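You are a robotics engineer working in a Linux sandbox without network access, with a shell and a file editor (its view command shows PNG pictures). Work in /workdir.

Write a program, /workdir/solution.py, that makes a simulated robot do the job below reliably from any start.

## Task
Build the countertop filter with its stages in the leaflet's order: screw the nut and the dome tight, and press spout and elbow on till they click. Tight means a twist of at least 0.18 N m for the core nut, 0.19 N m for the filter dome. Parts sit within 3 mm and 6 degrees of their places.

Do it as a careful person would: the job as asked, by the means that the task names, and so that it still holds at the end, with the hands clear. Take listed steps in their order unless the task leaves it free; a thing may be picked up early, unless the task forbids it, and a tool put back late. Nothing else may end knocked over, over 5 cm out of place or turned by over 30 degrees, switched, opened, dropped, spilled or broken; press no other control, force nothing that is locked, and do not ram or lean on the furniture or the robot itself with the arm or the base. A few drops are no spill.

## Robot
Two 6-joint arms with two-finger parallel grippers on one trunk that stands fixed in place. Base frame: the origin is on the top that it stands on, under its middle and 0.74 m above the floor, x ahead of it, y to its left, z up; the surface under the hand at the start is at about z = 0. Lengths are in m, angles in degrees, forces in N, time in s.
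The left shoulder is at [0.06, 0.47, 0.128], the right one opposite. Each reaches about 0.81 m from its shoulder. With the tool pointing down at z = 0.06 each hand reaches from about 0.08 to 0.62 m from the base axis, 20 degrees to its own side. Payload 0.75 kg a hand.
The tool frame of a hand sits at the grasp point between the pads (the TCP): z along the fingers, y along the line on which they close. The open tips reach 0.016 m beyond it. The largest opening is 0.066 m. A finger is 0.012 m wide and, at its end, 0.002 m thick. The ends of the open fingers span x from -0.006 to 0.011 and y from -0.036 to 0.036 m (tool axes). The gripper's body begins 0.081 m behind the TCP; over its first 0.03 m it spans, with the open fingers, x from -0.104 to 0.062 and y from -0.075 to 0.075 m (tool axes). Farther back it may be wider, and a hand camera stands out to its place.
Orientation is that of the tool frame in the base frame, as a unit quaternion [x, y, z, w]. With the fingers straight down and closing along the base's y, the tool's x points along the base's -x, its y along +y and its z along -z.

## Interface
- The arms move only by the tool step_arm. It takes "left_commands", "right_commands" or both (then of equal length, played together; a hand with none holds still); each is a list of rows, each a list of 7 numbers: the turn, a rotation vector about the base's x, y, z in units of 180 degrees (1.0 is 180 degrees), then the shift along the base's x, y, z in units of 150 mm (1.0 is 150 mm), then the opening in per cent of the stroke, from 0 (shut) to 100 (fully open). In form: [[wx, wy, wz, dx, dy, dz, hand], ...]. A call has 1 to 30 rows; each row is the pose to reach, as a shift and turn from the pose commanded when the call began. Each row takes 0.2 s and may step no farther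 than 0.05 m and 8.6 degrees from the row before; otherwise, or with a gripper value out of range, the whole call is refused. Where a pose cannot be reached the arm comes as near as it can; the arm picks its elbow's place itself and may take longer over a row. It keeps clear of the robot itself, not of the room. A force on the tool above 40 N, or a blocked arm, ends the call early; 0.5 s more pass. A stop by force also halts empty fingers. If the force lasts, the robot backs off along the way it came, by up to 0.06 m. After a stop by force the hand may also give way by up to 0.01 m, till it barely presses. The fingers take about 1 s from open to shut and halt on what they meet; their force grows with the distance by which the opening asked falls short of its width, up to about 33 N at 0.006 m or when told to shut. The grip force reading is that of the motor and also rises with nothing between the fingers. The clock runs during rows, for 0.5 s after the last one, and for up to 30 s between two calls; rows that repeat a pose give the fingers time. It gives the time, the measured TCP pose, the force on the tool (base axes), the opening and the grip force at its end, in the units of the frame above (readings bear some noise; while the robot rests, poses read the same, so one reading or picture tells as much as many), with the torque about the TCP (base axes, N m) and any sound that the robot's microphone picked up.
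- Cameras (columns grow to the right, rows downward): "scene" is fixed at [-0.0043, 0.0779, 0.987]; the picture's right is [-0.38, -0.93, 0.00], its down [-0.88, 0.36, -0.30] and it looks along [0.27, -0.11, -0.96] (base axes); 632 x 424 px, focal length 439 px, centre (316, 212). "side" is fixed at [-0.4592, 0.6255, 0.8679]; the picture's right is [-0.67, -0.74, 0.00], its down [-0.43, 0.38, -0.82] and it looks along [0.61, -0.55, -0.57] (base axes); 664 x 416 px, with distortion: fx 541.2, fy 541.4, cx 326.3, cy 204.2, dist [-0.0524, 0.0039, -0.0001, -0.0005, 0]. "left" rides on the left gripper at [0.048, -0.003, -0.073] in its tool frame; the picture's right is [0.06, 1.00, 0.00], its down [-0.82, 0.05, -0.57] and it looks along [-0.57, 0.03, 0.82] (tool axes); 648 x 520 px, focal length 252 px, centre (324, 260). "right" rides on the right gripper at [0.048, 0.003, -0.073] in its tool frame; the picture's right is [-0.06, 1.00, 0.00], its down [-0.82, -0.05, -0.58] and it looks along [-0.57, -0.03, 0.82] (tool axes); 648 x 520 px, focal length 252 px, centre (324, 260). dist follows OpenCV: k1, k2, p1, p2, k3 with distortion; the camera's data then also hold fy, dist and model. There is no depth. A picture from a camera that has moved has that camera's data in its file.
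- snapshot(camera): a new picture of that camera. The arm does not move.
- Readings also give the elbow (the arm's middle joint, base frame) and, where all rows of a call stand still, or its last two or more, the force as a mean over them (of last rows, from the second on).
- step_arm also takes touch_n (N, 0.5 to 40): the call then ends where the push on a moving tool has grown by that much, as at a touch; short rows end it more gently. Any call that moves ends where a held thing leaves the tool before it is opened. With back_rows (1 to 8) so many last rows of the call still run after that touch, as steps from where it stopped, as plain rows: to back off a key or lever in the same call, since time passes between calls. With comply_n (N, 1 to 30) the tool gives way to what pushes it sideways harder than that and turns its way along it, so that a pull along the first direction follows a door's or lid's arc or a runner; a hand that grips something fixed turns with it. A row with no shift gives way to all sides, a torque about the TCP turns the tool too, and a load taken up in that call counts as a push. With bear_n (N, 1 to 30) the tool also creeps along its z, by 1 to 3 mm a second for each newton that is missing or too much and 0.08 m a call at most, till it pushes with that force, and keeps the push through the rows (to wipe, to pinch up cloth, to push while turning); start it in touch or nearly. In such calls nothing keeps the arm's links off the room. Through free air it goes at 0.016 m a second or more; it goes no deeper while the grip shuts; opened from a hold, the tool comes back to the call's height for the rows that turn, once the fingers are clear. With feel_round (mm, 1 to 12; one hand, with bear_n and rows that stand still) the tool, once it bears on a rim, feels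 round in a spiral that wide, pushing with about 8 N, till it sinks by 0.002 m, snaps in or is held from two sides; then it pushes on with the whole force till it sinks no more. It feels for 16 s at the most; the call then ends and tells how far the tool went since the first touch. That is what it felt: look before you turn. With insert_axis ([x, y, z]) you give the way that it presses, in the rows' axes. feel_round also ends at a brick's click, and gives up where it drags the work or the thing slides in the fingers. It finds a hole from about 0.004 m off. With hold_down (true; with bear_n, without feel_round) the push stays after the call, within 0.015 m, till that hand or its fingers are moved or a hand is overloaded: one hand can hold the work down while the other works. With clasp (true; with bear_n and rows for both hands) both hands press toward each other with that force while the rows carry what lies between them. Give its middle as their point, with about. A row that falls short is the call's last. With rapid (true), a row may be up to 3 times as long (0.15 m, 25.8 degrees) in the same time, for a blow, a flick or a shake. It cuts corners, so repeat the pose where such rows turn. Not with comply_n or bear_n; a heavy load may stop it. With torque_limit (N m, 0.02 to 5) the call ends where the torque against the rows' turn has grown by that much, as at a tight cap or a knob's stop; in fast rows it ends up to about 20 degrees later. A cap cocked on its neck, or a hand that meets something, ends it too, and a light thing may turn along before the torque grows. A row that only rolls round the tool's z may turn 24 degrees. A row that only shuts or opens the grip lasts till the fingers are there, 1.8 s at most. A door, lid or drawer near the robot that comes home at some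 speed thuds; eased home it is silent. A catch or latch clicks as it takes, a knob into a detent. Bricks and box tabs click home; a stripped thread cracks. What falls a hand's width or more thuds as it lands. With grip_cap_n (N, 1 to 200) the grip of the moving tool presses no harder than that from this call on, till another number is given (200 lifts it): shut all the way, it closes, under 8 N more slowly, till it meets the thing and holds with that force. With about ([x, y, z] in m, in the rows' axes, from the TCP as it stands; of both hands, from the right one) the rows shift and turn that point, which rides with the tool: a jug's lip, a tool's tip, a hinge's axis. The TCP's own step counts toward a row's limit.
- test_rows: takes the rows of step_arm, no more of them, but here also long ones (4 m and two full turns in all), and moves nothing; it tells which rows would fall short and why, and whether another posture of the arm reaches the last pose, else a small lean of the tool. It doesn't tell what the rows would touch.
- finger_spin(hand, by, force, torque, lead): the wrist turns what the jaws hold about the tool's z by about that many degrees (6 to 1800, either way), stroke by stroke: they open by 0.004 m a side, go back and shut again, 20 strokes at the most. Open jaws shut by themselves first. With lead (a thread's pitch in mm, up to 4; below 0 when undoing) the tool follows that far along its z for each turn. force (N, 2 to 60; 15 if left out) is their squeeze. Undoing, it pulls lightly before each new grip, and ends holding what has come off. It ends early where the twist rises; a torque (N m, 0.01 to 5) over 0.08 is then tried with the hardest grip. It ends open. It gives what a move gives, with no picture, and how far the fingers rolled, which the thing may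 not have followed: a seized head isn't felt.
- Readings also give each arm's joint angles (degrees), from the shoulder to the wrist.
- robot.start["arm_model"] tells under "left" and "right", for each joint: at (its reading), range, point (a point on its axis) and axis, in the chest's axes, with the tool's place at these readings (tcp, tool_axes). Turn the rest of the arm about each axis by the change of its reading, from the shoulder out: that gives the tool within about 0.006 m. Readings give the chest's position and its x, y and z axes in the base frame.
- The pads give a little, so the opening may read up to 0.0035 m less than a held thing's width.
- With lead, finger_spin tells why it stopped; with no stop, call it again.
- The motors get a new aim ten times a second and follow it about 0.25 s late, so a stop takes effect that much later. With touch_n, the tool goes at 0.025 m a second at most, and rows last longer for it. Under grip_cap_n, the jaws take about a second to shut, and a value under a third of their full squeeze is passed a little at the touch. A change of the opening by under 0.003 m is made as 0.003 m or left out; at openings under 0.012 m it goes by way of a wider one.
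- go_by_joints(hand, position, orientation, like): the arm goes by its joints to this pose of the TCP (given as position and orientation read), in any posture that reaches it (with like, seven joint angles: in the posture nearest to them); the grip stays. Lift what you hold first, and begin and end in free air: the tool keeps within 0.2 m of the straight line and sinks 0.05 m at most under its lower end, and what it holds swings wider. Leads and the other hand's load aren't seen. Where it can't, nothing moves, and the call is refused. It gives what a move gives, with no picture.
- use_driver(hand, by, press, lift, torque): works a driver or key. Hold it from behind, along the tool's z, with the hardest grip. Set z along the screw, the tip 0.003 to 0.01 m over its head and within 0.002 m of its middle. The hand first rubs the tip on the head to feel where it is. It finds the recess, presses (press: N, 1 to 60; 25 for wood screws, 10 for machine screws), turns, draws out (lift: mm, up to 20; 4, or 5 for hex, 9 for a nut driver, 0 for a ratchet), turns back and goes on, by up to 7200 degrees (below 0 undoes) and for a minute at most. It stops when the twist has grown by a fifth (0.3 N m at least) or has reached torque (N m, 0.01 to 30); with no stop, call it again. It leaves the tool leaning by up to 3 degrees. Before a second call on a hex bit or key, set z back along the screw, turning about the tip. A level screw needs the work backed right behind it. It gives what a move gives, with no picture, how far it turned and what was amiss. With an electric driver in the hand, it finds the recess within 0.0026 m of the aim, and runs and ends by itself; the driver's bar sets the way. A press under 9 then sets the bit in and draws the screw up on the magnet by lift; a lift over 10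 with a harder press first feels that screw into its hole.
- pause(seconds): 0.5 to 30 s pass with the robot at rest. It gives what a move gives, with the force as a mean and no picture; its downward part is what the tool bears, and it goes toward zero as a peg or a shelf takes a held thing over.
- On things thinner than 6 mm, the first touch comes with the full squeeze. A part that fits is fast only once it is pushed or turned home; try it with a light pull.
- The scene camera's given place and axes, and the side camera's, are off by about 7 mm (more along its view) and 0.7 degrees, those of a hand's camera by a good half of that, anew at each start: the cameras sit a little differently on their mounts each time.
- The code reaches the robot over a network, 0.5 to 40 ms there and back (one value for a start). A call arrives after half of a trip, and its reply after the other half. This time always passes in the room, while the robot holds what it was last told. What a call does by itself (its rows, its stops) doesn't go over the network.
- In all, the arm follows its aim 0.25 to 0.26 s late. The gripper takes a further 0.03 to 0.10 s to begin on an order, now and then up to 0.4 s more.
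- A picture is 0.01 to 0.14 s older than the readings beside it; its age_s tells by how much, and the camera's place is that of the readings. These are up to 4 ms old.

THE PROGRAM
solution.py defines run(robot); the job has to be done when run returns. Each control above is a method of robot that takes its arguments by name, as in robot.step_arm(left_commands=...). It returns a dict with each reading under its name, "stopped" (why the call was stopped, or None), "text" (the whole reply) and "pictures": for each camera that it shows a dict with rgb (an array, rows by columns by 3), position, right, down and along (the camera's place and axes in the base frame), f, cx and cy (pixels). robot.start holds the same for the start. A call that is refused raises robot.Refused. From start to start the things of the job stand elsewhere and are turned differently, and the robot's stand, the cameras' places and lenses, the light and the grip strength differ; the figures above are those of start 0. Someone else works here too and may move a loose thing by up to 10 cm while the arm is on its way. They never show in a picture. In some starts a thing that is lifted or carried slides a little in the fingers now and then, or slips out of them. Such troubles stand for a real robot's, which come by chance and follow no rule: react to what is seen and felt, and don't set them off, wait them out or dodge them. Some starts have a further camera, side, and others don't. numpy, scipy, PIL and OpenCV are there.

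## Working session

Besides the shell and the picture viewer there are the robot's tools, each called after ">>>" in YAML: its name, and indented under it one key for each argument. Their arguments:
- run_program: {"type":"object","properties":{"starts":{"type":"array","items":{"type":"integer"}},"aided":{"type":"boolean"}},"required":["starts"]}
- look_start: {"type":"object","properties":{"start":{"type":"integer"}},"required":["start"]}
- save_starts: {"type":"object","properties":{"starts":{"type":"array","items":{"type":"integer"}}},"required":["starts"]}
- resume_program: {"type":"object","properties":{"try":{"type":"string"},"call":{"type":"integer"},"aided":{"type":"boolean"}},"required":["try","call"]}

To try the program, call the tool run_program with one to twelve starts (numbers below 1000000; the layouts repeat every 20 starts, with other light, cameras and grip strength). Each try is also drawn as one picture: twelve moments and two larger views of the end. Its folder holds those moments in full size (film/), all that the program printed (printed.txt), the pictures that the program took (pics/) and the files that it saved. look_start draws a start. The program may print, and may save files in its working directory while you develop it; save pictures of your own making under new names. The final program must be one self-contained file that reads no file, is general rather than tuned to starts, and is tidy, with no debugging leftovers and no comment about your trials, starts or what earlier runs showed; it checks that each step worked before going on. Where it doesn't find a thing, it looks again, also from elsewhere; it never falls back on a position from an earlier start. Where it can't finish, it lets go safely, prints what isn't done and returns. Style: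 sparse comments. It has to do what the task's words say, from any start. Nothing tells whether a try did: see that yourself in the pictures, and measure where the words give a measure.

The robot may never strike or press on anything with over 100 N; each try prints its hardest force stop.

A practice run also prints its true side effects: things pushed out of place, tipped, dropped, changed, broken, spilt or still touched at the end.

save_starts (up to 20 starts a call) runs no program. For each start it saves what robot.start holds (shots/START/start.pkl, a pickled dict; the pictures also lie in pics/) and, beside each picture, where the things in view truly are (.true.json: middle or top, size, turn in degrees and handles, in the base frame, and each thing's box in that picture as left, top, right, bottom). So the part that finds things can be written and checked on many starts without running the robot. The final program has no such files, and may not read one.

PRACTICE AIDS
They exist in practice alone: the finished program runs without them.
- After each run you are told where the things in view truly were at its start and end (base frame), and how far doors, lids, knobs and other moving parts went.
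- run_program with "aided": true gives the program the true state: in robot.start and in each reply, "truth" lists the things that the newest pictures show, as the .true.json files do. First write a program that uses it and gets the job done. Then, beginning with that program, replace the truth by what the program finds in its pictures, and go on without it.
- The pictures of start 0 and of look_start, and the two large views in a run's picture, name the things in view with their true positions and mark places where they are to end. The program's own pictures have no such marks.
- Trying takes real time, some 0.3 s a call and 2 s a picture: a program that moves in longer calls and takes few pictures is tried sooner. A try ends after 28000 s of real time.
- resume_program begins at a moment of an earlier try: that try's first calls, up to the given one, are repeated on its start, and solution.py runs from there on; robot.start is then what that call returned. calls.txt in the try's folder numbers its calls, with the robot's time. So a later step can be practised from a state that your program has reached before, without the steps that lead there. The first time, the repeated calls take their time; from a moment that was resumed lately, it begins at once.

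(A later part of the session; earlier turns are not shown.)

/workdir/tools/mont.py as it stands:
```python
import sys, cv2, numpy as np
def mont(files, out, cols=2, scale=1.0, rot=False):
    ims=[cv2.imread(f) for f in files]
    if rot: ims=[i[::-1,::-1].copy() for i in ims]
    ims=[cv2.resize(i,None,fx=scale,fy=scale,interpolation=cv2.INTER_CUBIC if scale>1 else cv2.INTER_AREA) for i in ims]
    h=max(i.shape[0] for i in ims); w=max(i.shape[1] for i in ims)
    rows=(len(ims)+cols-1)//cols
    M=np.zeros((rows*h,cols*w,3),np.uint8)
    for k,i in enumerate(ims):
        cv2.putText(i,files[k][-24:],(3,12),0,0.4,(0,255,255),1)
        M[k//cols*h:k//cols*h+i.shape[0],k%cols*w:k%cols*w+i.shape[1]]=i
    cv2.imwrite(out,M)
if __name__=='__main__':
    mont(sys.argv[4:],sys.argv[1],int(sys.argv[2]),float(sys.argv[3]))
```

View /workdir/v/a.png

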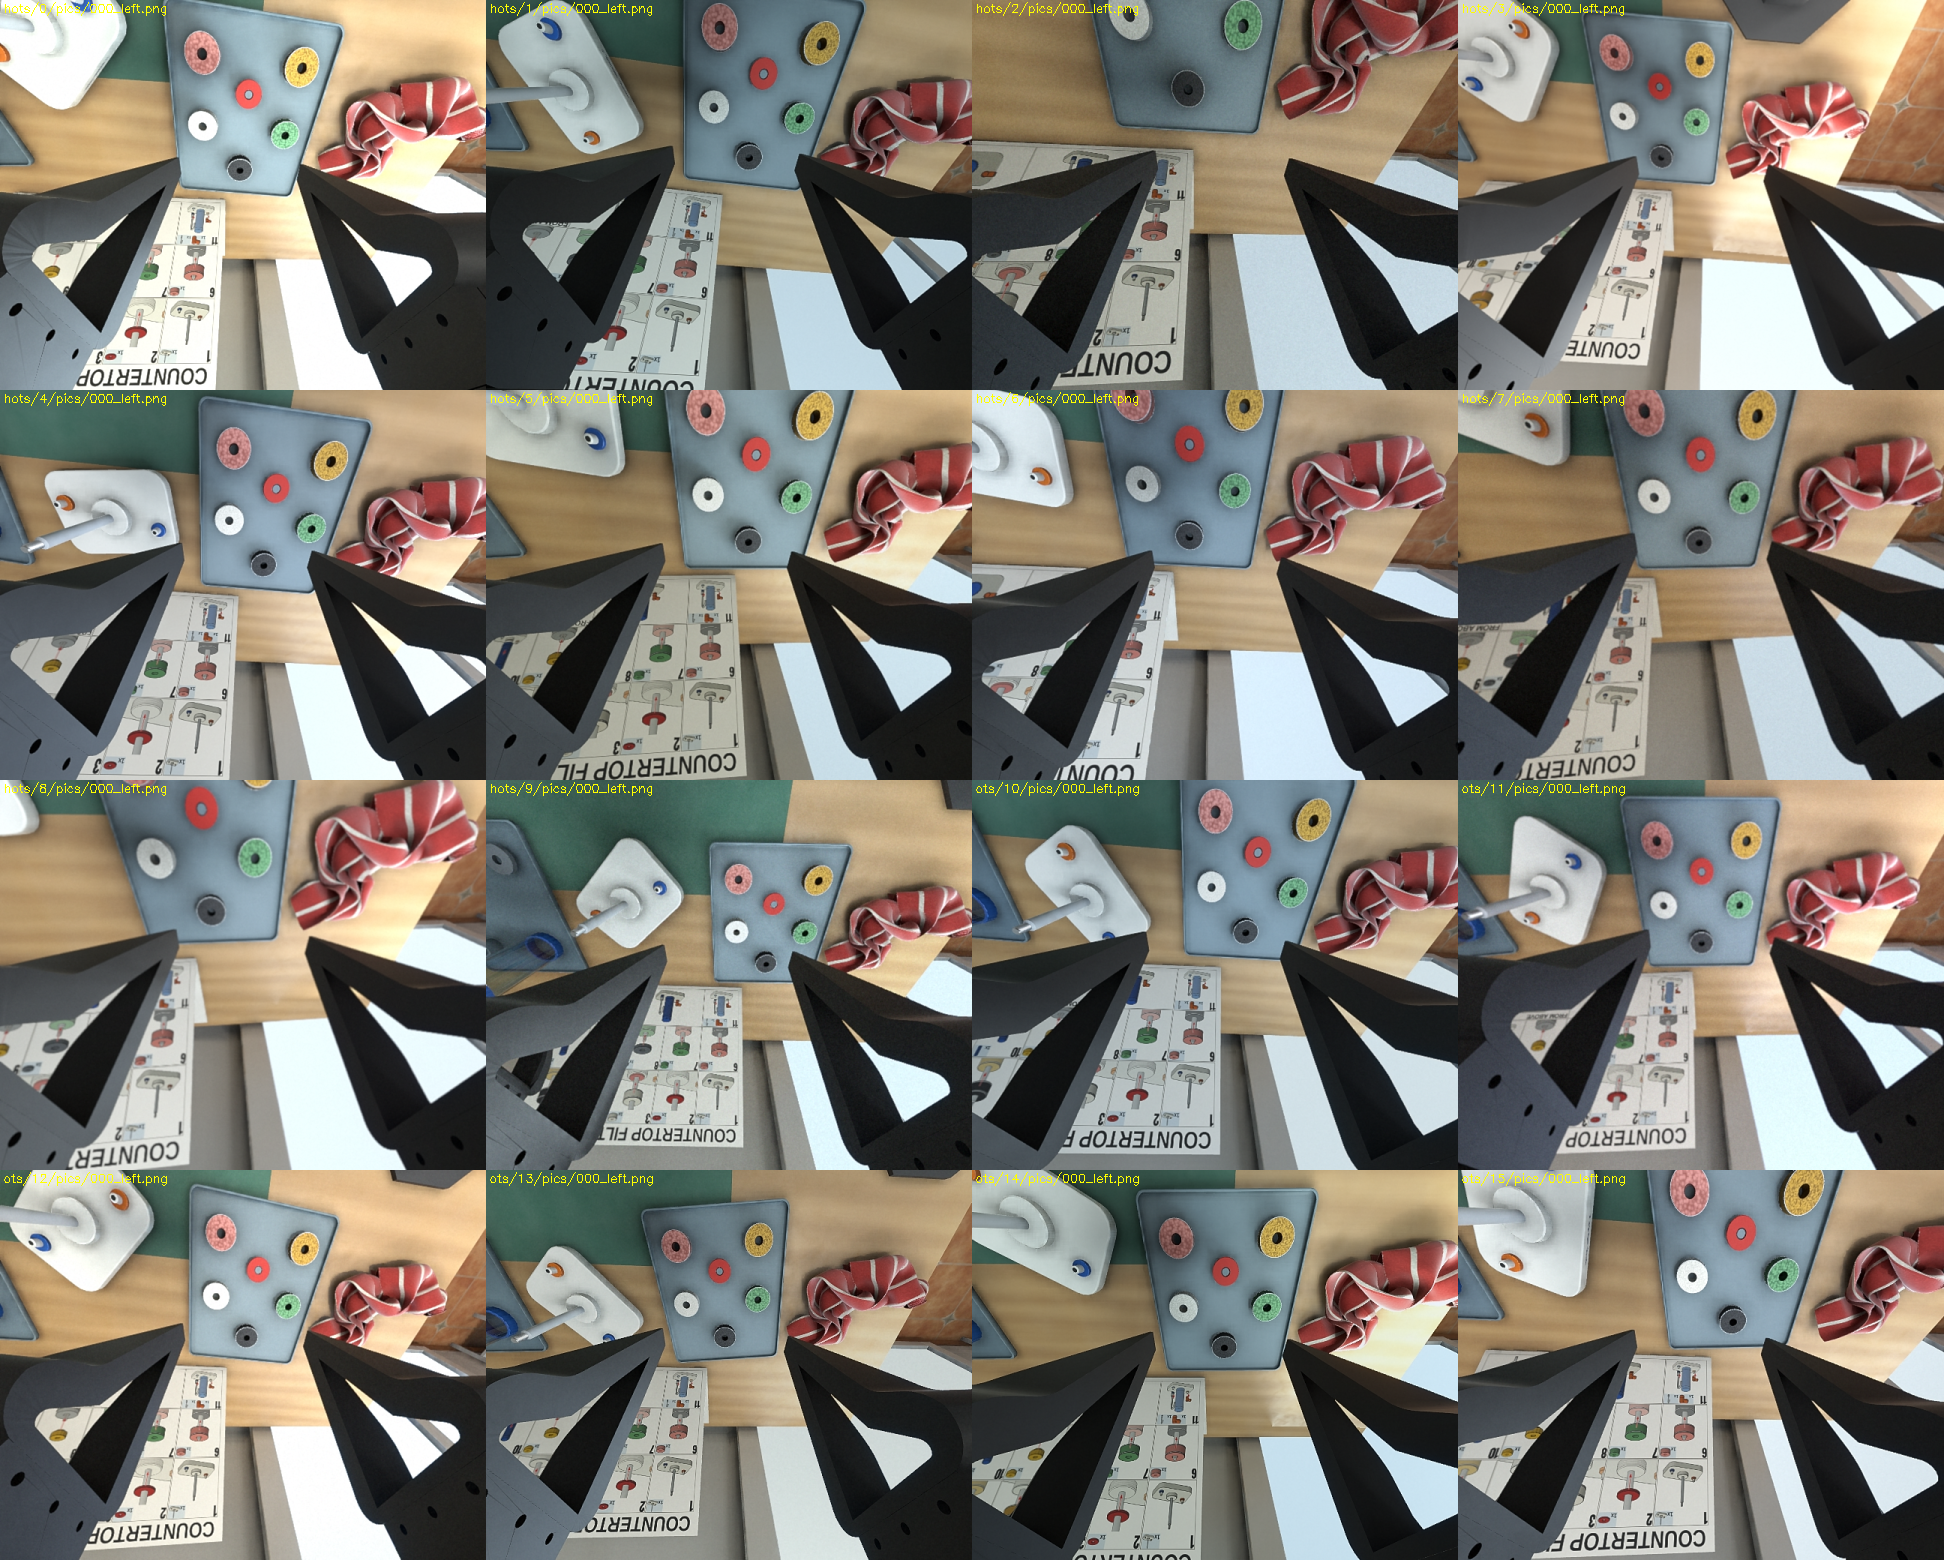

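```bash
cd /workdir; mkdir -p exp; cat > exp/base.py <<'E'
import numpy as np, cv2, pickle, time, os
from scipy.spatial.transform import Rotation as Rot
np.set_printoptions(precision=4,suppress=True,linewidth=200)
DOWN=np.diag([-1.,1,-1])
def Rz(a): return Rot.from_euler('z',a,degrees=True).as_matrix()
def Ry(a): return Rot.from_euler('y',a,degrees=True).as_matrix()
def Rx(a): return Rot.from_euler('x',a,degrees=True).as_matrix()
def ori(yaw,tilt=0): return Rz(yaw)@Ry(-tilt)@DOWN
class B:
    def __init__(s,robot):
        s.r=robot; s.last=robot.start; s.grip={'left':100,'right':100}; s.n=0; s.log=[]
    def pose(s,h):
        return np.array(s.last[h+'_position']),Rot.from_quat(s.last[h+'_orientation']).as_matrix()
    def rel(s,h,d,w=(0,0,0),grip=None,hold=1,step=0.035,astep=8,**kw):
        d=np.array(d,float); w=np.array(w,float)
        if grip is not None: s.grip[h]=grip
        n=int(max(1,np.ceil(np.linalg.norm(d)/step),np.ceil(np.linalg.norm(w)/astep)))
        rows=[list(w*k/n/180)+list(d*k/n/0.15)+[s.grip[h]] for k in list(range(1,n+1))+[n]*hold]
        s.last=s.r.step_arm(**{h+'_commands':rows},**kw)
        return s.last
    def go(s,h,p,R,**kw):
        p0,R0=s.pose(h)
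        s.rel(h,np.array(p)-p0,Rot.from_matrix(R@R0.T).as_rotvec(degrees=True),**kw)
        p1,R1=s.pose(h)
        print('go',h,np.array(p),'err',(p1-p)*1000,Rot.from_matrix(R1@R.T).as_rotvec(degrees=True),s.last['stopped'],s.last[h+'_force'],s.last[h+'_joint angles'],s.last['t'])
    def snap(s,c,tag=''):
        r=s.r.snapshot(camera=c); 
        s.log.append((c,tag,{k:v for k,v in s.last.items() if k!='pictures'},dict(r)))
        return r
    def save(s):
        pickle.dump(s.log,open('log.pkl','wb'))
E
cat > exp/e1.py <<'E'
def run(robot):
    b=B(robot)
    print(os.getcwd(),os.listdir('.'),os.path.exists('/workdir/exp'),[a for a in dir(robot) if not a.startswith('_')])
    T={t['name']:t for t in robot.start['truth']} if isinstance(robot.start['truth'],list) else robot.start['truth']
    print(T.keys())
    base=np.array(T['filter base']['centre']); base[2]=0
    t0=time.time()
    b.go('right',[0.28,-0.21,0.27],ori(0))
    print(time.time()-t0,b.last['text'],b.last.keys(),list(b.last.get('pictures',{}).keys()))
    r=b.snap('right'); print(time.time()-t0,r['text'],r.keys())
    b.go('right',base+[0.0,-0.02,0.22],ori(0)); b.snap('right')
    b.go('right',base+[0.0,0,0.19],ori(0)); b.snap('right'); b.snap('side'); b.snap('scene')
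    b.go('right',base+[0.0,-0.08,0.21],ori(70,40)); b.snap('right')
    b.go('right',base+[0.0,-0.08,0.12],ori(70,40)); b.snap('right'); b.snap('side'); b.snap('scene')
    b.go('right',base+[0.0,-0.06,0.15],ori(70,55)); b.snap('right'); b.snap('side'); b.snap('scene')
    b.go('right',base+[0.0,-0.08,0.25],ori(70,40))
    b.go('right',[0.19,-0.2,0.25],ori(0,0))
    b.go('right',[0.2,-0.25,0.08],ori(0,0)); b.snap('right')
    b.go('right',[0.2,-0.25,0.08],ori(0,0),grip=0,hold=6); b.snap('right')
    b.go('right',[0.2,-0.25,0.08],ori(0,0),grip=50,hold=6); b.snap('right')
    b.go('right',[0.2,-0.25,0.08],ori(0,20),grip=100,hold=6); b.snap('right')
    b.go('left',[0.25,0.28,0.1],ori(0,0)); b.snap('left')
    b.go('left',[0.22,0.29,0.07],ori(-20,40)); b.snap('left');b.snap('side')
    b.go('left',[0.3,0.2,0.25],ori(0,0))
    b.go('left',[0.38,0.1,0.16],ori(0,0)); b.snap('left')
    b.go('right',[0.2,-0.25,0.25],ori(0,0))
    b.go('right',[0.38,0.0,0.3],ori(0,0))
    b.save()
E
cat exp/base.py exp/e1.py > solution.py
```

```text
(no output)
```

>>> run_program:
  starts: [3]
  aided: true

```text
start 3: the program ran to its end; ended at 37 s after 38 calls; force stops 0; side effects: none; picture: runs/002_start3/film.png
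truly, at the start (base frame, m): filter base middle [0.214, 0.047, 0.082], turned -37.0 degrees; core seal middle [0.235, 0.295, 0.014], turned 90.0 degrees; sediment stage middle [0.285, 0.23, 0.014], turned 90.0 degrees; alloy stage middle [0.195, 0.36, 0.014], turned 90.0 degrees; carbon stage middle [0.355, 0.295, 0.014], turned 90.0 degrees; mineral stage middle [0.195, 0.23, 0.014], turned 90.0 degrees; stone stage middle [0.285, 0.36, 0.014], turned 90.0 degrees; pressure plate middle [0.182, -0.144, 0.016], turned 89.0 degrees; core nut middle [0.18, -0.209, 0.011], turned -91.0 degrees; filter dome middle [0.336, -0.161, 0.086], turned -91.0 degrees; spout middle [0.306, -0.271, 0.075], turned -91.0 degrees; inlet elbow middle [0.214, -0.275, 0.021], turned -91.0 degrees; stage tray middle [0.28, 0.295, 0.007], turned -90.0 degrees; red tea towel middle [0.286, 0.525, 0.022], its own corners [[0.327, 0.507, 0.001], [0.381, 0.438, 0.044], [0.226, 0.501, 0.001], [0.287, 0.642, 0.001]], 21% lying open; dome tray middle [0.265, -0.21, 0.016], turned -91.0 degrees; countertop filter leaflet middle [0.54, 0.104, 0.133], turned -89.0 degrees
truly, at the end (base frame, m): filter base middle [0.214, 0.047, 0.082], turned -37.0 degrees; core seal middle [0.235, 0.295, 0.014], turned 90.0 degrees; sediment stage middle [0.285, 0.23, 0.014], turned 90.0 degrees; alloy stage middle [0.195, 0.36, 0.014], turned 90.0 degrees; carbon stage middle [0.355, 0.295, 0.014], turned 90.0 degrees; mineral stage middle [0.195, 0.23, 0.014], turned 90.0 degrees; stone stage middle [0.285, 0.36, 0.014], turned 90.0 degrees; pressure plate middle [0.182, -0.144, 0.016], turned 89.0 degrees; core nut middle [0.18, -0.209, 0.011], turned -91.0 degrees; filter dome middle [0.336, -0.161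, 0.086], turned -91.0 degrees; spout middle [0.306, -0.271, 0.075], turned -91.0 degrees; inlet elbow middle [0.214, -0.275, 0.021], turned -91.0 degrees; countertop filter leaflet middle [0.54, 0.104, 0.133], turned -89.0 degrees; stage tray middle [0.28, 0.295, 0.007], turned -90.0 degrees; dome tray middle [0.265, -0.21, 0.016], turned -91.0 degrees; red tea towel middle [0.286, 0.525, 0.022], its own corners [[0.327, 0.507, 0.001], [0.381, 0.438, 0.044], [0.226, 0.501, 0.001], [0.287, 0.642, 0.001]], 21% lying open
', 'truth', 'pictures'])
go right [0.214 0.027 0.22 ] err [ 4.8  1.3 -0.3] [-0.4584 -0.3438  0.1146] None [-5.0, -16.2, -7.0] [72.5, 41.5, 0.0, 27.7, -0.4, 111.0, 72.2] 4.8
go right [0.214 0.047 0.19 ] err [1.2 1.  3.3] [ 0.8021 -0.5729 -0.1146] None [1.2, 0.8, 2.9] [73.4, 44.1, 0.0, 28.2, -0.3, 106.7, 73.4] 5.9
go right [ 0.214 -0.033  0.21 ] err [-4.9  3.3 -8.5] [-1.6008  1.1598  0.4711] None [2.0, 9.1, 0.9] [71.4, -1.8, 0.0, 105.5, -0.2, 38.2, 1.2] 8.8
go right [ 0.214 -0.033  0.12 ] err [-2.8 -2.7 10.5] [ 1.0981 -0.3565  0.4484] None [-0.3, 1.4, 3.3] [71.0, 1.3, 0.0, 117.7, -1.0, 20.0, 1.2] 10.2
go right [ 0.214 -0.013  0.15 ] err [ 4.5 -1.  -0.8] [-0.058   0.4575 -0.4377] None [-0.8, 1.5, 3.8] [71.3, 1.5, 0.0, 121.2, -25.0, 2.9, 26.3] 11.7
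go right [ 0.214 -0.033  0.25 ] err [ -1.3  -2.1 -17.1] [-1.4584  0.1719 -0.4884] None [-0.7, 0.8, -4.6] [71.2, -3.8, 0.0, 101.9, -1.8, 43.4, 2.3] 13.5
go right [ 0.19 -0.2   0.25] err [ 0.6  4.8 11.1] [-1.0312 -2.0623  1.0312] None [1.2, 3.1, -0.8] [66.1, -10.2, 0.0, 95.0, -2.3, 95.3, 64.9] 16.3
go right [ 0.2  -0.25  0.08] err [-0.7 -1.8  9.5] [ 1.1459 -0.4583 -0.4583] None [-0.8, 1.1, 4.1] [57.3, -12.8, 0.0, 131.6, 0.2, 60.0, 57.6] 18.2
go right [ 0.2  -0.25  0.08] err [-0.7 -2.2 -2. ] [-0.4584  0.4584 -0.4584] None [-1.5, -2.4, 0.6] [57.3, -10.3, 0.0, 131.6, 0.2, 59.4, 57.5] 20.2
go right [ 0.2  -0.25  0.08] err [ 0.4 -1.7 -2. ] [-0.4584  0.3438 -0.3438] None [-1.1, -1.3, -0.6] [57.3, -10.3, 0.0, 131.6, 0.0, 59.2, 57.5] 22.2
go right [ 0.2  -0.25  0.08] err [0.4 2.1 0.4] [ 0.0332 -0.1487  0.4711] None [2.4, 6.6, -0.3] [72.0, -14.5, 0.0, 137.9, -24.2, 52.6, 85.6] 24.5
go left [0.25 0.28 0.1 ] err [ 0.6 -0.1  3.2] [-0.2292 -0.6875 -0.1146] None [1.6, -0.2, 3.7] [45.2, -11.8, 0.0, 127.7, -0.3, 63.5, 45.2] 26.7
go left [0.22 0.29 0.07] err [-0.6  1.  -2.3] [0.5325 0.1685 0.4559] None [3.3, -6.0, 0.8] [74.1, -26.1, 0.0, 158.4, -58.1, 38.0, 98.8] 28.7
go left [0.3  0.2  0.25] err [-2.8  0.7 -3.2] [ 0.4584  0.     -0.4584] None [-5.6, 6.4, -5.1] [48.7, 0.2, 0.0, 86.2, -0.2, 94.0, 48.2] 30.9
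go left [0.38 0.1  0.16] err [ 3.4  3.8 -3.4] [0.     0.3438 0.4584] None [-7.8, 10.6, -3.9] [48.4, 27.0, 0.0, 65.2, 0.3, 88.0, 48.9] 32.6
go right [ 0.2  -0.25  0.25] err [-2.7  0.7 -1.9] [ 0.     -0.2292  0.1146] None [-3.8, -3.9, -5.9] [58.2, -18.7, 0.0, 105.6, -0.1, 93.1, 58.1] 34.4
go right [0.38 0.   0.3 ] err [-47.  -63.3 -15.5] [ 0.     -0.1146  0.1146] None [-3.8, -5.5, -2.3] [56.2, 40.7, 0.0, 15.4, -0.1, 123.9, 56.0] 36.5
```

```bash
cd /workdir; ls runs/* runs/002_start3/pics | head -70; head -c 5000 runs/002_start3/printed.txt; head -5 runs/002_start3/calls.txt
```

```text
runs/002_start3:
calls.txt
film
film.png
log.pkl
pics
printed.txt
solution.py

runs/002_start3/pics:
000_left.json
000_left.png
000_right.json
000_right.png
000_scene.json
000_scene.png
000_side.json
000_side.png
002_right.json
002_right.png
004_right.json
004_right.png
007_right.json
007_right.png
008_side.json
008_side.png
009_scene.json
009_scene.png
011_right.json
011_right.png
013_right.json
013_right.png
014_side.json
014_side.png
015_scene.json
015_scene.png
017_right.json
017_right.png
018_side.json
018_side.png
019_scene.json
019_scene.png
024_right.json
024_right.png
026_right.json
026_right.png
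028_right.json
028_right.png
031_right.json
031_right.png
033_left.json
033_left.png
035_left.json
035_left.png
036_side.json
036_side.png
040_left.json
040_left.png
/workdir/runs/002_start3 ['.link', 'solution.py', 'printed.txt', 'pics'] True ['Refused', 'start']
dict_keys(['filter base', 'core seal', 'sediment stage', 'alloy stage', 'carbon stage', 'mineral stage', 'stone stage', 'pressure plate', 'core nut', 'filter dome', 'spout', 'inlet elbow', 'stage tray', 'red tea towel', 'dome tray', 'countertop filter leaflet'])
go right [ 0.28 -0.21  0.27] err [-2.8 -3.2 -4. ] [-1.0313  0.1146  0.1146] None [-3.8, -5.9, -4.5] [50.1, -3.4, 0.0, 86.8, -0.5, 97.5, 49.8] 2.4
1.6785919666290283 t: 2.4
left_position: [0.2685, 0.373, 0.3016]
left_orientation: [0.0, 1.0, 0.003, -0.01]
left_force: [-0.5, -0.9, -0.5]
left_ft_torque: [0.05, -0.09, 0.05]
left_opening: 0.066
left_gripper_force: 0.0
left_joint angles: [24.8, -22.0, 0.0, 97.9, 0.2, 105.2, 24.7]
left_elbow: [0.0079, 0.4938, 0.4279]
right_position: [0.2772, -0.2132, 0.266]
right_orientation: [-0.001, 1.0, -0.009, -0.001]
right_force: [-3.8, -5.9, -4.5]
right_ft_torque: [-0.01, 0.11, 0.1]
right_opening: 0.066
right_gripper_force: 0.1
right_joint angles: [50.1, -3.4, 0.0, 86.8, -0.5, 97.5, 49.8]
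right_elbow: [0.087, -0.4378, 0.431]
right joints allow a turn about the tool's z of: [120.0, -220.0]
chest position: [-0.0001, -0.0, 0.128]
chest axes: [[1.0, 0.0, 0.0], [0.0, 1.0, 0.0], [0.0, 0.0, 1.0]] dict_keys(['stopped', 'text', 't', 'left_position', 'left_orientation', 'left_force', 'left_ft_torque', 'left_opening', 'left_gripper_force', 'left_joint angles', 'left_elbow', 'right_position', 'right_orientation', 'right_force', 'right_ft_torque', 'right_opening', 'right_gripper_force', 'right_joint angles', 'right_elbow', "right joints allow a turn about the tool's z of", 'chest position', 'chest axes', 'truth', 'pictures']) []
2.1910884380340576 taken dict_keys(['stopped', 'text', 'taken', 'truth', 'pictures'])
go right [0.214 0.027 0.22 ] err [ 4.8  1.3 -0.3] [-0.4584 -0.3438  0.1146] None [-5.0, -16.2, -7.0] [72.5, 41.5, 0.0, 27.7, -0.4, 111.0, 72.2] 4.8
go right [0.214 0.047 0.19 ] err [1.2 1.  3.3] [ 0.8021 -0.5729 -0.1146] None [1.2, 0.8, 2.9] [73.4, 44.1, 0.0, 28.2, -0.3, 106.7, 73.4] 5.9
go right [ 0.214 -0.033  0.21 ] err [-4.9  3.3 -8.5] [-1.6008  1.1598  0.4711] None [2.0, 9.1, 0.9] [71.4, -1.8, 0.0, 105.5, -0.2, 38.2, 1.2] 8.8
go right [ 0.214 -0.033  0.12 ] err [-2.8 -2.7 10.5] [ 1.0981 -0.3565  0.4484] None [-0.3, 1.4, 3.3] [71.0, 1.3, 0.0, 117.7, -1.0, 20.0, 1.2] 10.2
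go right [ 0.214 -0.013  0.15 ] err [ 4.5 -1.  -0.8] [-0.058   0.4575 -0.4377] None [-0.8, 1.5, 3.8] [71.3, 1.5, 0.0, 121.2, -25.0, 2.9, 26.3] 11.7
go right [ 0.214 -0.033  0.25 ] err [ -1.3  -2.1 -17.1] [-1.4584  0.1719 -0.4884] None [-0.7, 0.8, -4.6] [71.2, -3.8, 0.0, 101.9, -1.8, 43.4, 2.3] 13.5
go right [ 0.19 -0.2   0.25] err [ 0.6  4.8 11.1] [-1.0312 -2.0623  1.0312] None [1.2, 3.1, -0.8] [66.1, -10.2, 0.0, 95.0, -2.3, 95.3, 64.9] 16.3
go right [ 0.2  -0.25  0.08] err [-0.7 -1.8  9.5] [ 1.1459 -0.4583 -0.4583] None [-0.8, 1.1, 4.1] [57.3, -12.8, 0.0, 131.6, 0.2, 60.0, 57.6] 18.2
go right [ 0.2  -0.25  0.08] err [-0.7 -2.2 -2. ] [-0.4584  0.4584 -0.4584] None [-1.5, -2.4, 0.6] [57.3, -10.3, 0.0, 131.6, 0.2, 59.4, 57.5] 20.2
go right [ 0.2  -0.25  0.08] err [ 0.4 -1.7 -2. ] [-0.4584  0.3438 -0.3438] None [-1.1, -1.3, -0.6] [57.3, -10.3, 0.0, 131.6, 0.0, 59.2, 57.5] 22.2
go right [ 0.2  -0.25  0.08] err [0.4 2.1 0.4] [ 0.0332 -0.1487  0.4711] None [2.4, 6.6, -0.3] [72.0, -14.5, 0.0, 137.9, -24.2, 52.6, 85.6] 24.5
go left [0.25 0.28 0.1 ] err [ 0.6 -0.1  3.2] [-0.2292 -0.6875 -0.1146] None [1.6, -0.2, 3.7] [45.2, -11.8, 0.0, 127.7, -0.3, 63.5, 45.2] 26.7
go left [0.22 0.29 0.07] err [-0.6  1.  -2.3] [0.5325 0.1685 0.4559] None [3.3, -6.0, 0.8] [74.1, -26.1, 0.0, 158.4, -58.1, 38.0, 98.8] 28.7
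go left [0.3  0.2  0.25] err [-2.8  0.7 -3.2] [ 0.4584  0.     -0.4584] None [-5.6, 6.4, -5.1] [48.7, 0.2, 0.0, 86.2, -0.2, 94.0, 48.2] 30.9
go left [0.38 0.1  0.16] err [ 3.4  3.8 -3.4] [0.     0.3438 0.4584] None [-7.8, 10.6, -3.9] [48.4, 27.0, 0.0, 65.2, 0.3, 88.0, 48.9] 32.6
go right [ 0.2  -0.25  0.25] err [-2.7  0.7 -1.9] [ 0.     -0.2292  0.1146] None [-3.8, -3.9, -5.9] [58.2, -18.7, 0.0, 105.6, -0.1, 93.1, 58.1] 34.4
go right [0.38 0.   0.3 ] err [-47.  -63.3 -15.5] [ 0.     -0.1146  0.1146] None [-3.8, -5.5, -2.3] [56.2, 40.7, 0.0, 15.4, -0.1, 123.9, 56.0] 36.5
1 2.4 s step_arm
2 2.4 s snapshot
3 4.8 s step_arm
4 4.8 s snapshot
5 5.9 s step_arm
```

```bash
cd /workdir; p=runs/002_start3/pics; python3 tools/mont.py v/a.png 3 1 $p/{007,011,013,017,024,026,028,031}_right.png $p/035_left.png;  python3 - <<'E'
import cv2
p='runs/002_start3/pics/'
ims=[cv2.imread(p+f'{n}_side.png') for n in ['008','014','018','036']]
cv2.imwrite('v/b.png',cv2.resize(cv2.vconcat([cv2.hconcat(ims[:2]),cv2.hconcat(ims[2:])]),None,fx=1.4,fy=1.4,interpolation=cv2.INTER_CUBIC))
E
```

```text
(no output)
```

View /workdir/v/a.png

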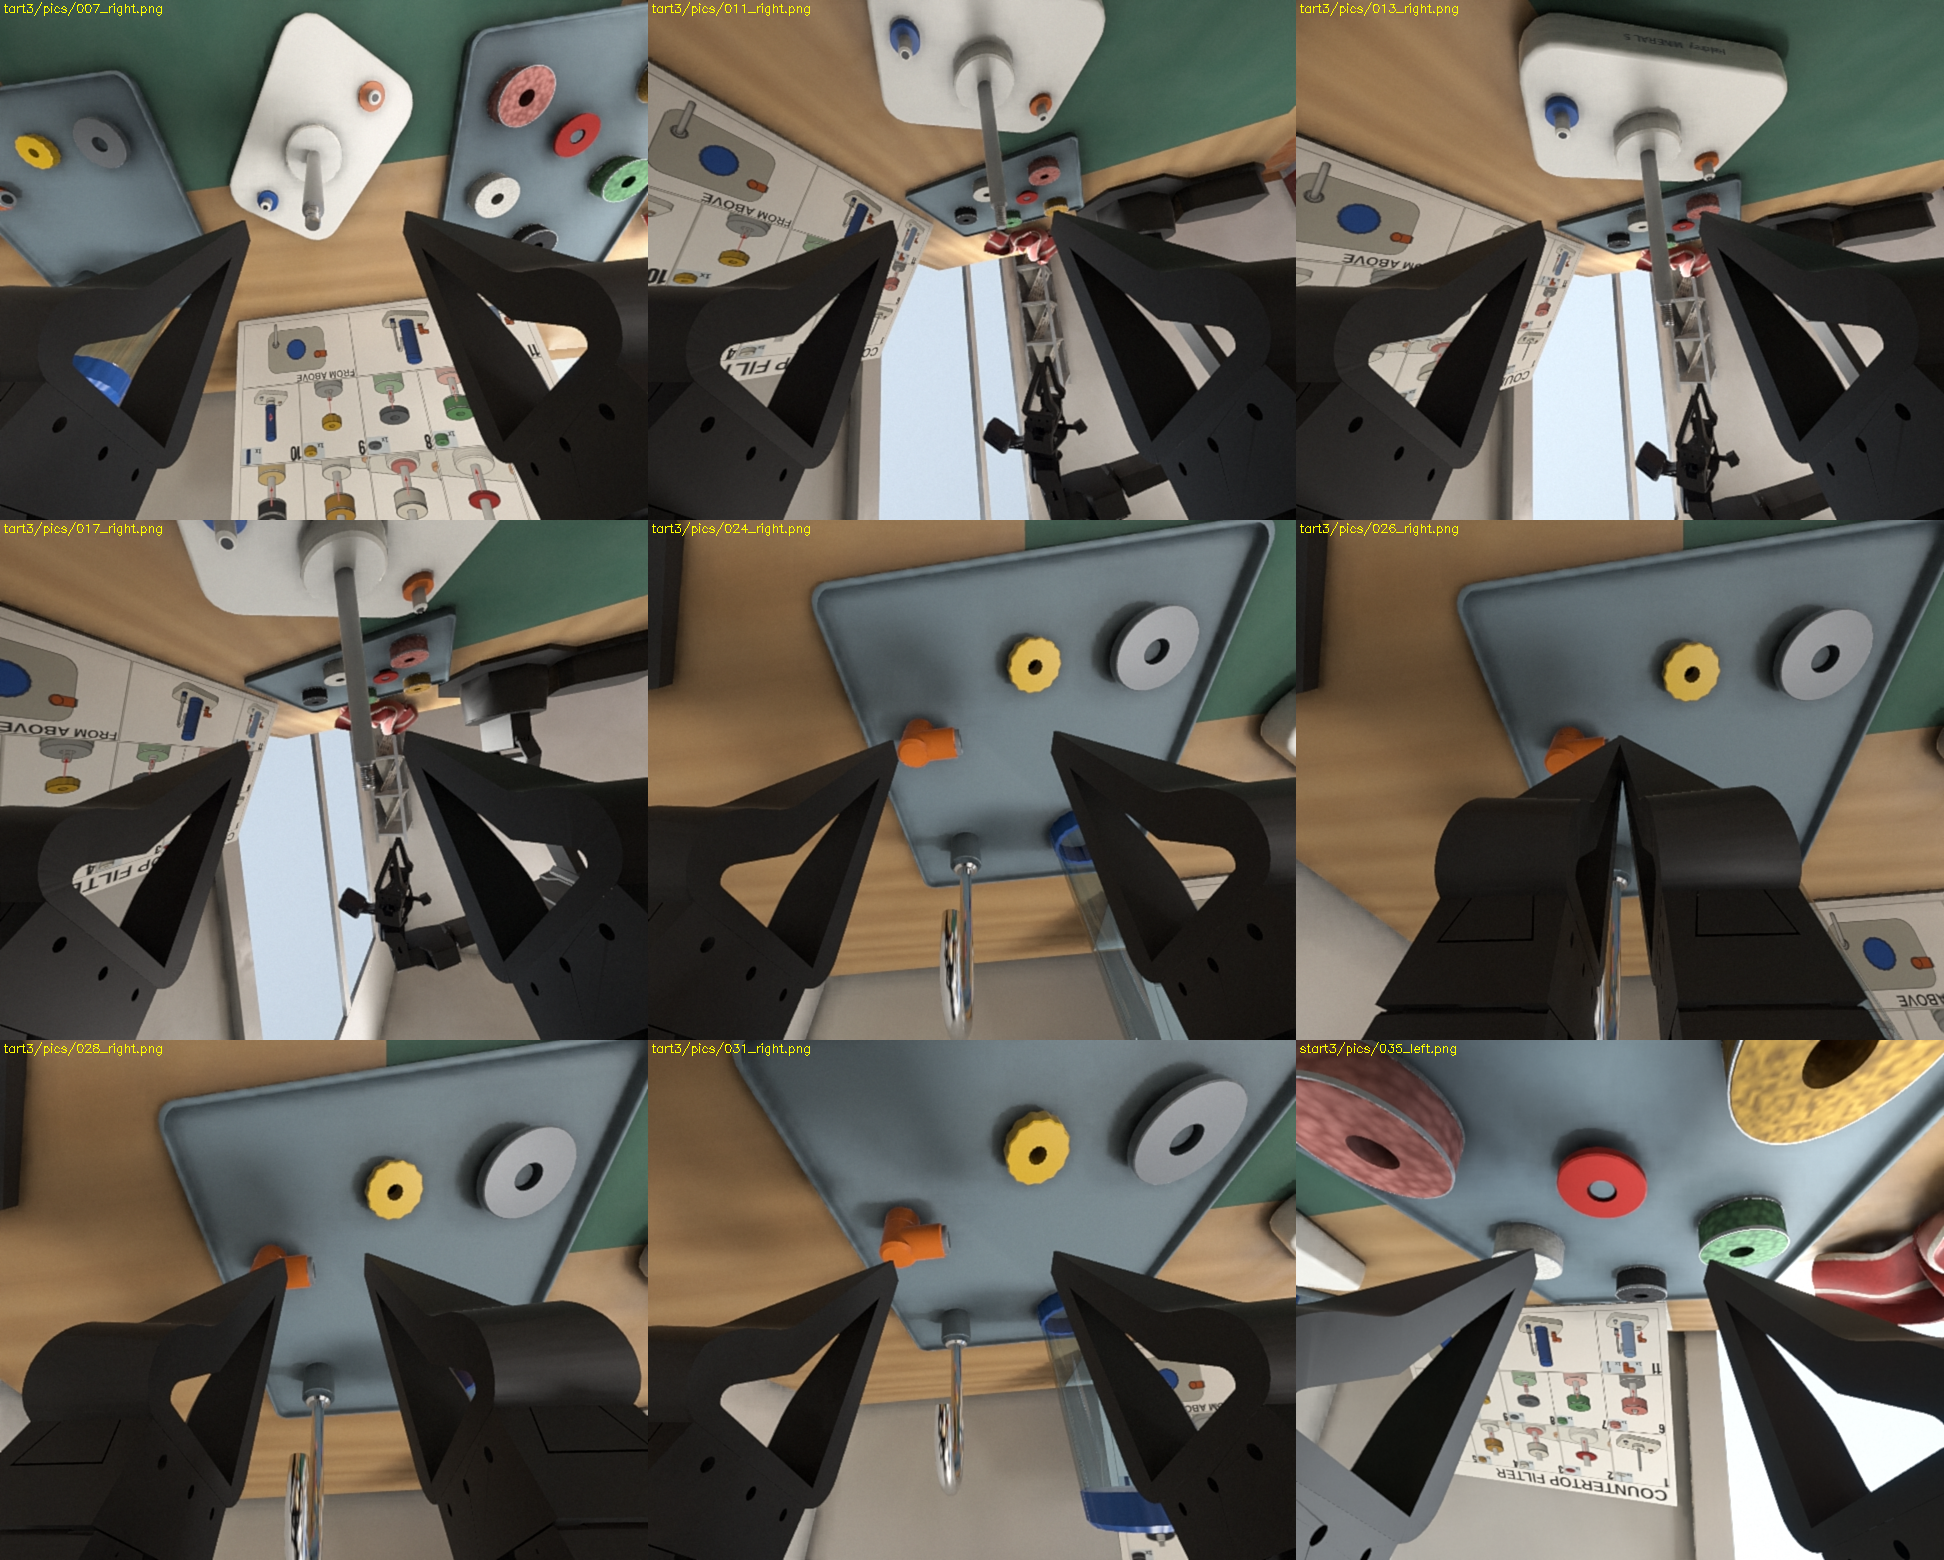

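View /workdir/v/b.png

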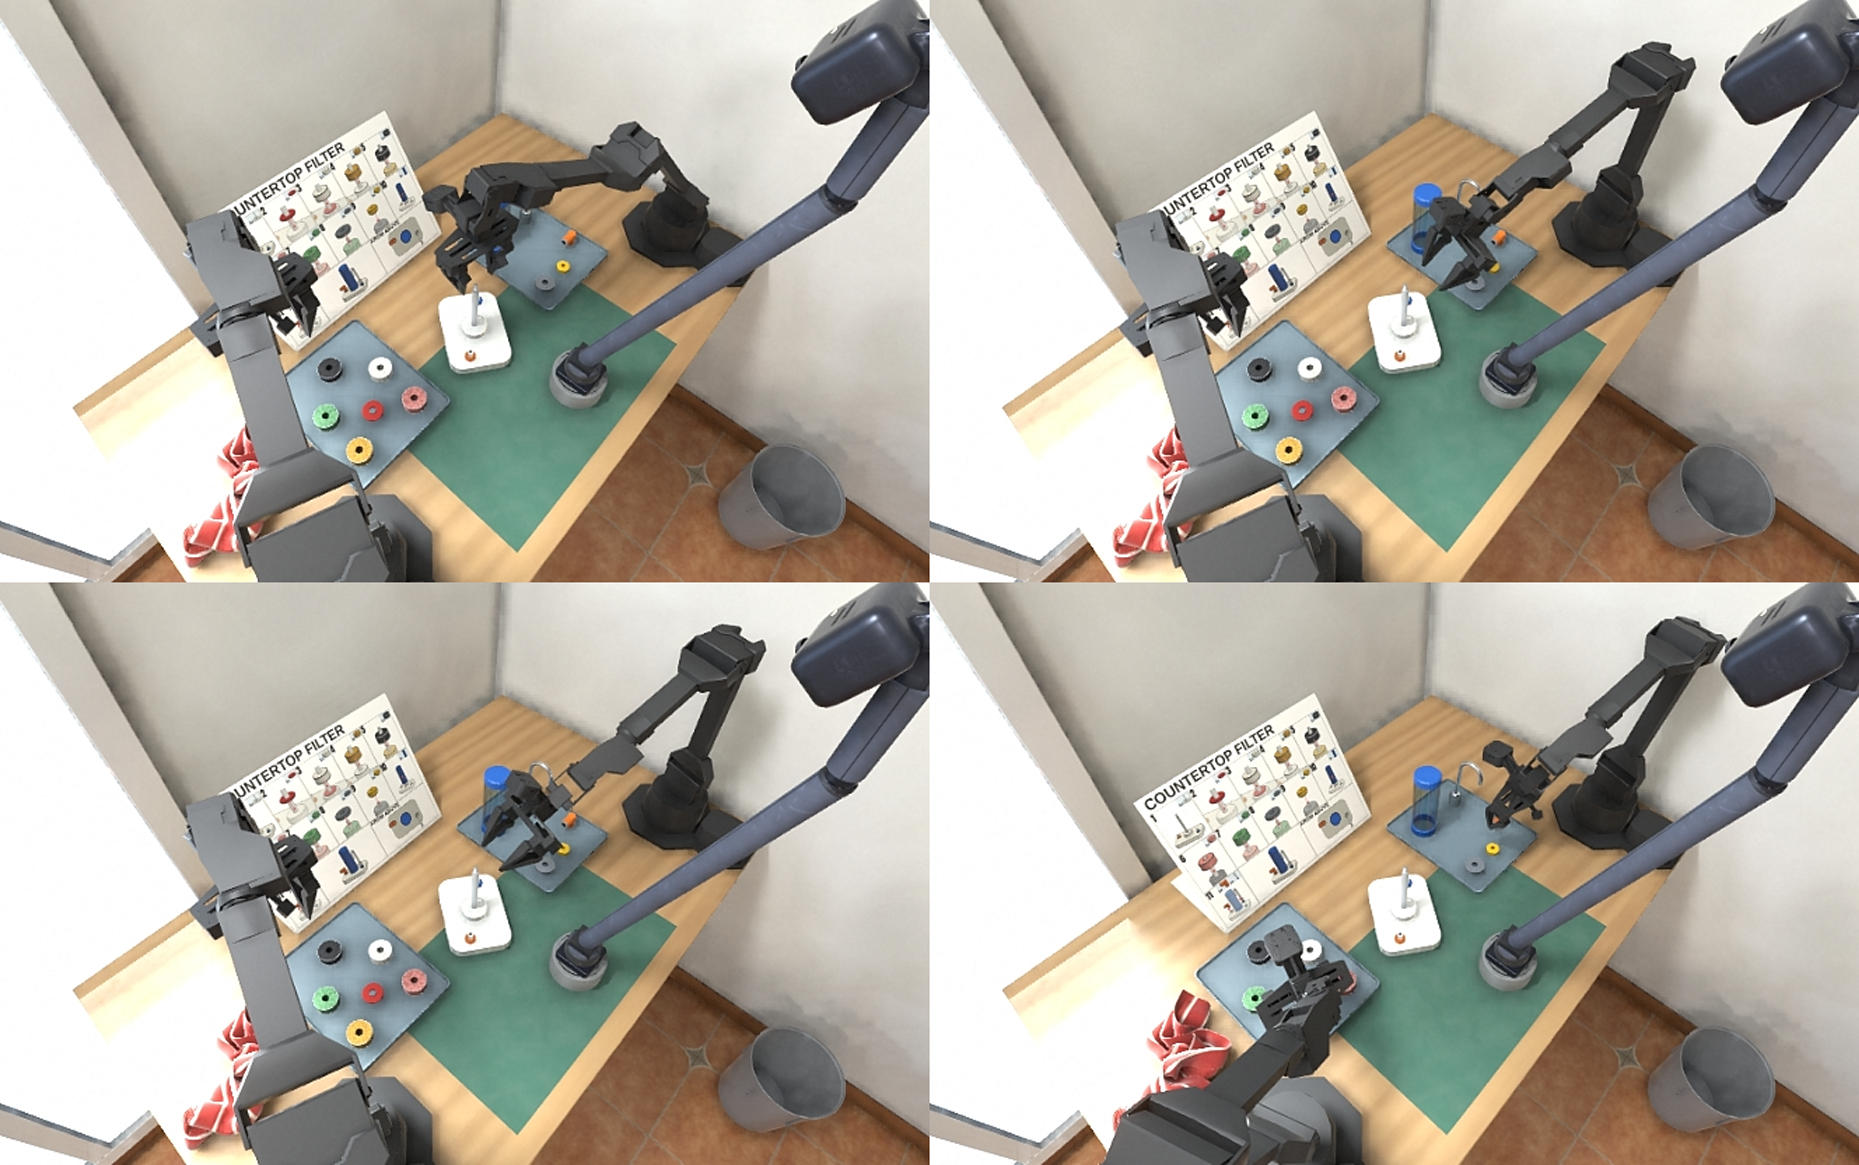

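```bash
cd /workdir; cat > exp/kin.py <<'E'
class Kin:
    """Kinematics of one arm from the robot's own model (screws at the start readings)."""
    USED=[0,1,3,4,5,6]
    def __init__(s,model,chest):
        u=s.USED
        s.q0=np.array(model['at'])[u]; s.lim=np.array(model['range'])[u]
        s.pt=np.array(model['point'])[u]+chest; s.ax=np.array(model['axis'])[u]
        s.ax/=np.linalg.norm(s.ax,axis=1)[:,None]
        s.tcp=np.array(model['tcp'])+chest; s.R0=Rot.from_matrix(np.array(model['tool_axes']).T).as_matrix()
    def fk(s,q):
        R=np.eye(3); t=np.zeros(3); pts=[];axs=[]
        steps=Rot.from_rotvec(s.ax*np.radians(q-s.q0)[:,None]).as_matrix()
        for Ri,p,a in zip(steps,s.pt,s.ax):
            pts.append(R@p+t); axs.append(R@a)
            t=t+R@(p-Ri@p); R=R@Ri
        p=R@s.tcp+t; pts=np.array(pts); axs=np.array(axs)
        J=np.vstack([np.cross(axs,p-pts).T,axs.T])
        return p,R@s.R0,J,pts
    def ik(s,p,R,q,n=30):
        q=np.array(q,float)
        for _ in range(n):
            p1,R1,J,_p=s.fk(q)
            e=np.r_[p-p1,Rot.from_matrix(R@R1.T).as_rotvec()]
            if np.abs(e).max()<1e-5: break
            dq=np.degrees(np.linalg.solve(J.T@J+1e-6*np.eye(6),J.T@e))
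            q=q+dq*min(1,20/np.abs(dq).max())
        return q,np.abs(e).max()
E
cat > exp/e2.py <<'E'
def run(robot):
    b=B(robot); rec=[]
    h='right'
    cp,cR=b.pose(h); cR=DOWN.copy()
    def to(p,R,hold=1,**kw):
        nonlocal cp,cR
        p=np.array(p,float)
        b.rel(h,p-cp,Rot.from_matrix(R@cR.T).as_rotvec(degrees=True),hold=hold,**kw); cp,cR=p,R
        rec.append((cp,cR,{k:v for k,v in b.last.items() if k not in('pictures','truth')}))
        p1,R1=b.pose(h)
        print(cp,(p1-cp)*1000,Rot.from_matrix(R1@R.T).as_rotvec(degrees=True),b.last[h+'_force'],b.last['stopped'])
    P=np.array([0.22,-0.04,0.22])
    to(P,DOWN)
    to(P,DOWN,hold=5); to(P,DOWN,hold=10)
    for ax in range(3):
        for d in [1,2,3,4,6,8,10,14,12,10,8,6,4,2,0,-2,-4,-6,-10,0]:
            e=np.zeros(3); e[ax]=d/1000; to(P+e,DOWN)
    rng=np.random.default_rng(0)
    for i in range(40):
        c=[P,np.array([0.2,-0.2,0.1]),np.array([0.16,-0.1,0.2])][i//14]
        to(c+rng.uniform(-1,1,3)*0.02,Rot.from_rotvec(rng.normal(size=3)*3,degrees=True).as_matrix()@DOWN)
    pickle.dump((rec,robot.start['arm_model']),open('rec.pkl','wb'))
E
cat exp/base.py exp/kin.py exp/e2.py > solution.py
```

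```text
(no output)
```

>>> run_program:
  starts: [3]
  aided: true

```text
start 3: the program ran to its end; ended at 107 s after 103 calls; force stops 0; side effects: none; picture: runs/003_start3/film.png
truly, at the start (base frame, m): filter base middle [0.214, 0.047, 0.082], turned -37.0 degrees; core seal middle [0.235, 0.295, 0.014], turned 90.0 degrees; sediment stage middle [0.285, 0.23, 0.014], turned 90.0 degrees; alloy stage middle [0.195, 0.36, 0.014], turned 90.0 degrees; carbon stage middle [0.355, 0.295, 0.014], turned 90.0 degrees; mineral stage middle [0.195, 0.23, 0.014], turned 90.0 degrees; stone stage middle [0.285, 0.36, 0.014], turned 90.0 degrees; pressure plate middle [0.182, -0.144, 0.016], turned 89.0 degrees; core nut middle [0.18, -0.209, 0.011], turned -91.0 degrees; filter dome middle [0.336, -0.161, 0.086], turned -91.0 degrees; spout middle [0.306, -0.271, 0.075], turned -91.0 degrees; inlet elbow middle [0.214, -0.275, 0.021], turned -91.0 degrees; stage tray middle [0.28, 0.295, 0.007], turned -90.0 degrees; red tea towel middle [0.286, 0.525, 0.022], its own corners [[0.327, 0.507, 0.001], [0.381, 0.438, 0.044], [0.226, 0.501, 0.001], [0.287, 0.642, 0.001]], 21% lying open; dome tray middle [0.265, -0.21, 0.016], turned -91.0 degrees; countertop filter leaflet middle [0.54, 0.104, 0.133], turned -89.0 degrees
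truly, at the end (base frame, m): filter base middle [0.214, 0.047, 0.082], turned -37.0 degrees; core seal middle [0.235, 0.295, 0.014], turned 90.0 degrees; sediment stage middle [0.285, 0.23, 0.014], turned 90.0 degrees; alloy stage middle [0.195, 0.36, 0.014], turned 90.0 degrees; carbon stage middle [0.355, 0.295, 0.014], turned 90.0 degrees; mineral stage middle [0.195, 0.23, 0.014], turned 90.0 degrees; stone stage middle [0.285, 0.36, 0.014], turned 90.0 degrees; pressure plate middle [0.182, -0.144, 0.016], turned 89.0 degrees; core nut middle [0.18, -0.209, 0.011], turned -91.0 degrees; filter dome middle [0.336, -0.161, 0.086], turned -91.0 degrees; spout middle [0.306, -0.271, 0.075], turned -91.0 degrees; inlet elbow middle [0.214, -0.275, 0.021], turned -91.0 degrees; dome tray middle [0.265, -0.21, 0.016], turned -91.0 degrees; stage tray middle [0.28, 0.295, 0.007], turned -90.0 degrees; red tea towel middle [0.286, 0.525, 0.022], its own corners [[0.327, 0.507, 0.001], [0.381, 0.438, 0.044], [0.226, 0.501, 0.001], [0.287, 0.642, 0.001]], 21% lying open; countertop filter leaflet middle [0.54, 0.104, 0.133], turned -89.0 degrees
[-2.997  -0.717   2.3117] [-0.3718  0.3443  1.0706] [0.3, 0.4, 3.4] None
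[ 0.186  -0.1811  0.1156] [-1.6506 -5.5052 -6.0974] [-2.0224  0.6637  0.4526] [1.4, -0.2, -5.1] None
[ 0.2121 -0.1831  0.0906] [-3.4752 -4.9412 -2.3452] [-1.2314  0.3017  0.4202] [-3.9, -4.7, -0.6] None
[ 0.1816 -0.1907  0.1046] [-0.0204 -1.2802 -4.0749] [-1.2849  0.8186  0.5777] [3.5, 7.2, -0.1] None
[ 0.2103 -0.1995  0.1172] [-3.518  -4.8103 -2.2642] [-1.0523  0.5397  0.2589] [-4.5, -5.9, -1.6] None
[ 0.1938 -0.2028  0.1186] [ 0.1276 -1.7119 -2.1425] [-1.2392  0.8432  0.4027] [5.3, 5.4, 0.3] None
[ 0.2155 -0.211   0.085 ] [-3.7247  0.1652  2.3178] [-0.452   0.261   0.5636] [-0.9, -0.1, 2.3] None
[ 0.2124 -0.1976  0.0915] [-4.7884 -4.819  -1.7368] [-0.9391  0.2693  0.6503] [-4.5, -5.9, -1.3] None
[ 0.2184 -0.2052  0.1021] [-2.7631 -4.7762 -0.8045] [-0.8111  0.9221  0.4415] [-2.2, -7.2, -0.7] None
[ 0.1963 -0.1836  0.0817] [-0.0604 -2.4984 -2.3227] [-1.2689  0.7921  0.5408] [2.9, 7.2, -0.7] None
[ 0.1804 -0.2054  0.0831] [ 1.6018 -3.1018 -2.3452] [-0.9622  0.2277 -0.2002] [3.6, 6.5, -1.7] None
[ 0.2178 -0.2149  0.1146] [-3.8521 -4.8727 -5.1911] [-1.7883  1.056   0.6959] [-0.4, 2.6, -3.9] None
[ 0.1996 -0.1809  0.111 ] [-1.254  -5.4585 -2.2276] [-1.0659  0.4263 -0.1901] [-3.7, -6.7, -0.8] None
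[ 0.1753 -0.0996  0.1938] [ 1.6477 -5.2283 -3.4718] [-1.5061  0.3979  0.4064] [-1.8, -7.9, -2.9] None
[ 0.1752 -0.0875  0.2067] [ 1.0961 -3.8934 -4.5156] [-1.1313  0.6049  0.6426] [-2.4, -9.0, -4.4] None
[ 0.1744 -0.1101  0.1856] [-0.0281  1.0141 -6.7499] [-1.6863  0.4639 -0.0532] [2.1, 10.0, 1.6] None
[ 0.1558 -0.0836  0.2025] [ 0.2777 -3.4102 -4.656 ] [-1.3069  0.2971  0.4797] [-2.6, -8.9, -3.5] None
[ 0.1609 -0.1164  0.2193] [-2.1374  1.1426 -7.3777] [-1.5384  0.5972  0.8645] [2.1, 9.5, 2.7] None
[ 0.1791 -0.0964  0.1928] [-2.7306 -3.6948 -3.9873] [-1.2099  0.2164  0.4012] [-4.1, -7.3, -2.9] None
[ 0.1631 -0.0959  0.2185] [  0.2925  -1.5896 -13.3969] [-2.7724  0.833   0.5247] [0.5, -0.6, -3.9] None
[ 0.1425 -0.091   0.1835] [-1.8158 -1.4352  0.5893] [-0.4573  0.1849  1.0151] [-0.3, 0.8, 3.7] None
[ 0.1765 -0.0894  0.2166] [-2.2049 -2.7367 -4.113 ] [-1.3526  0.4541  0.6351] [-2.0, -8.8, -4.1] None
[ 0.1748 -0.0946  0.1999] [-1.7542  0.1372  1.9371] [-0.5676  0.0415  0.3639] [-0.1, 1.1, 3.1] None
[ 0.1684 -0.1016  0.2003] [ 1.5648  0.1858 -6.6988] [-1.5652  0.6408  0.4456] [3.1, 10.6, 3.4] None
[ 0.1479 -0.0877  0.1996] [ 0.4106 -3.3255 -3.1538] [-1.401   0.1891  0.5562] [-1.1, -9.2, -3.8] None
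```

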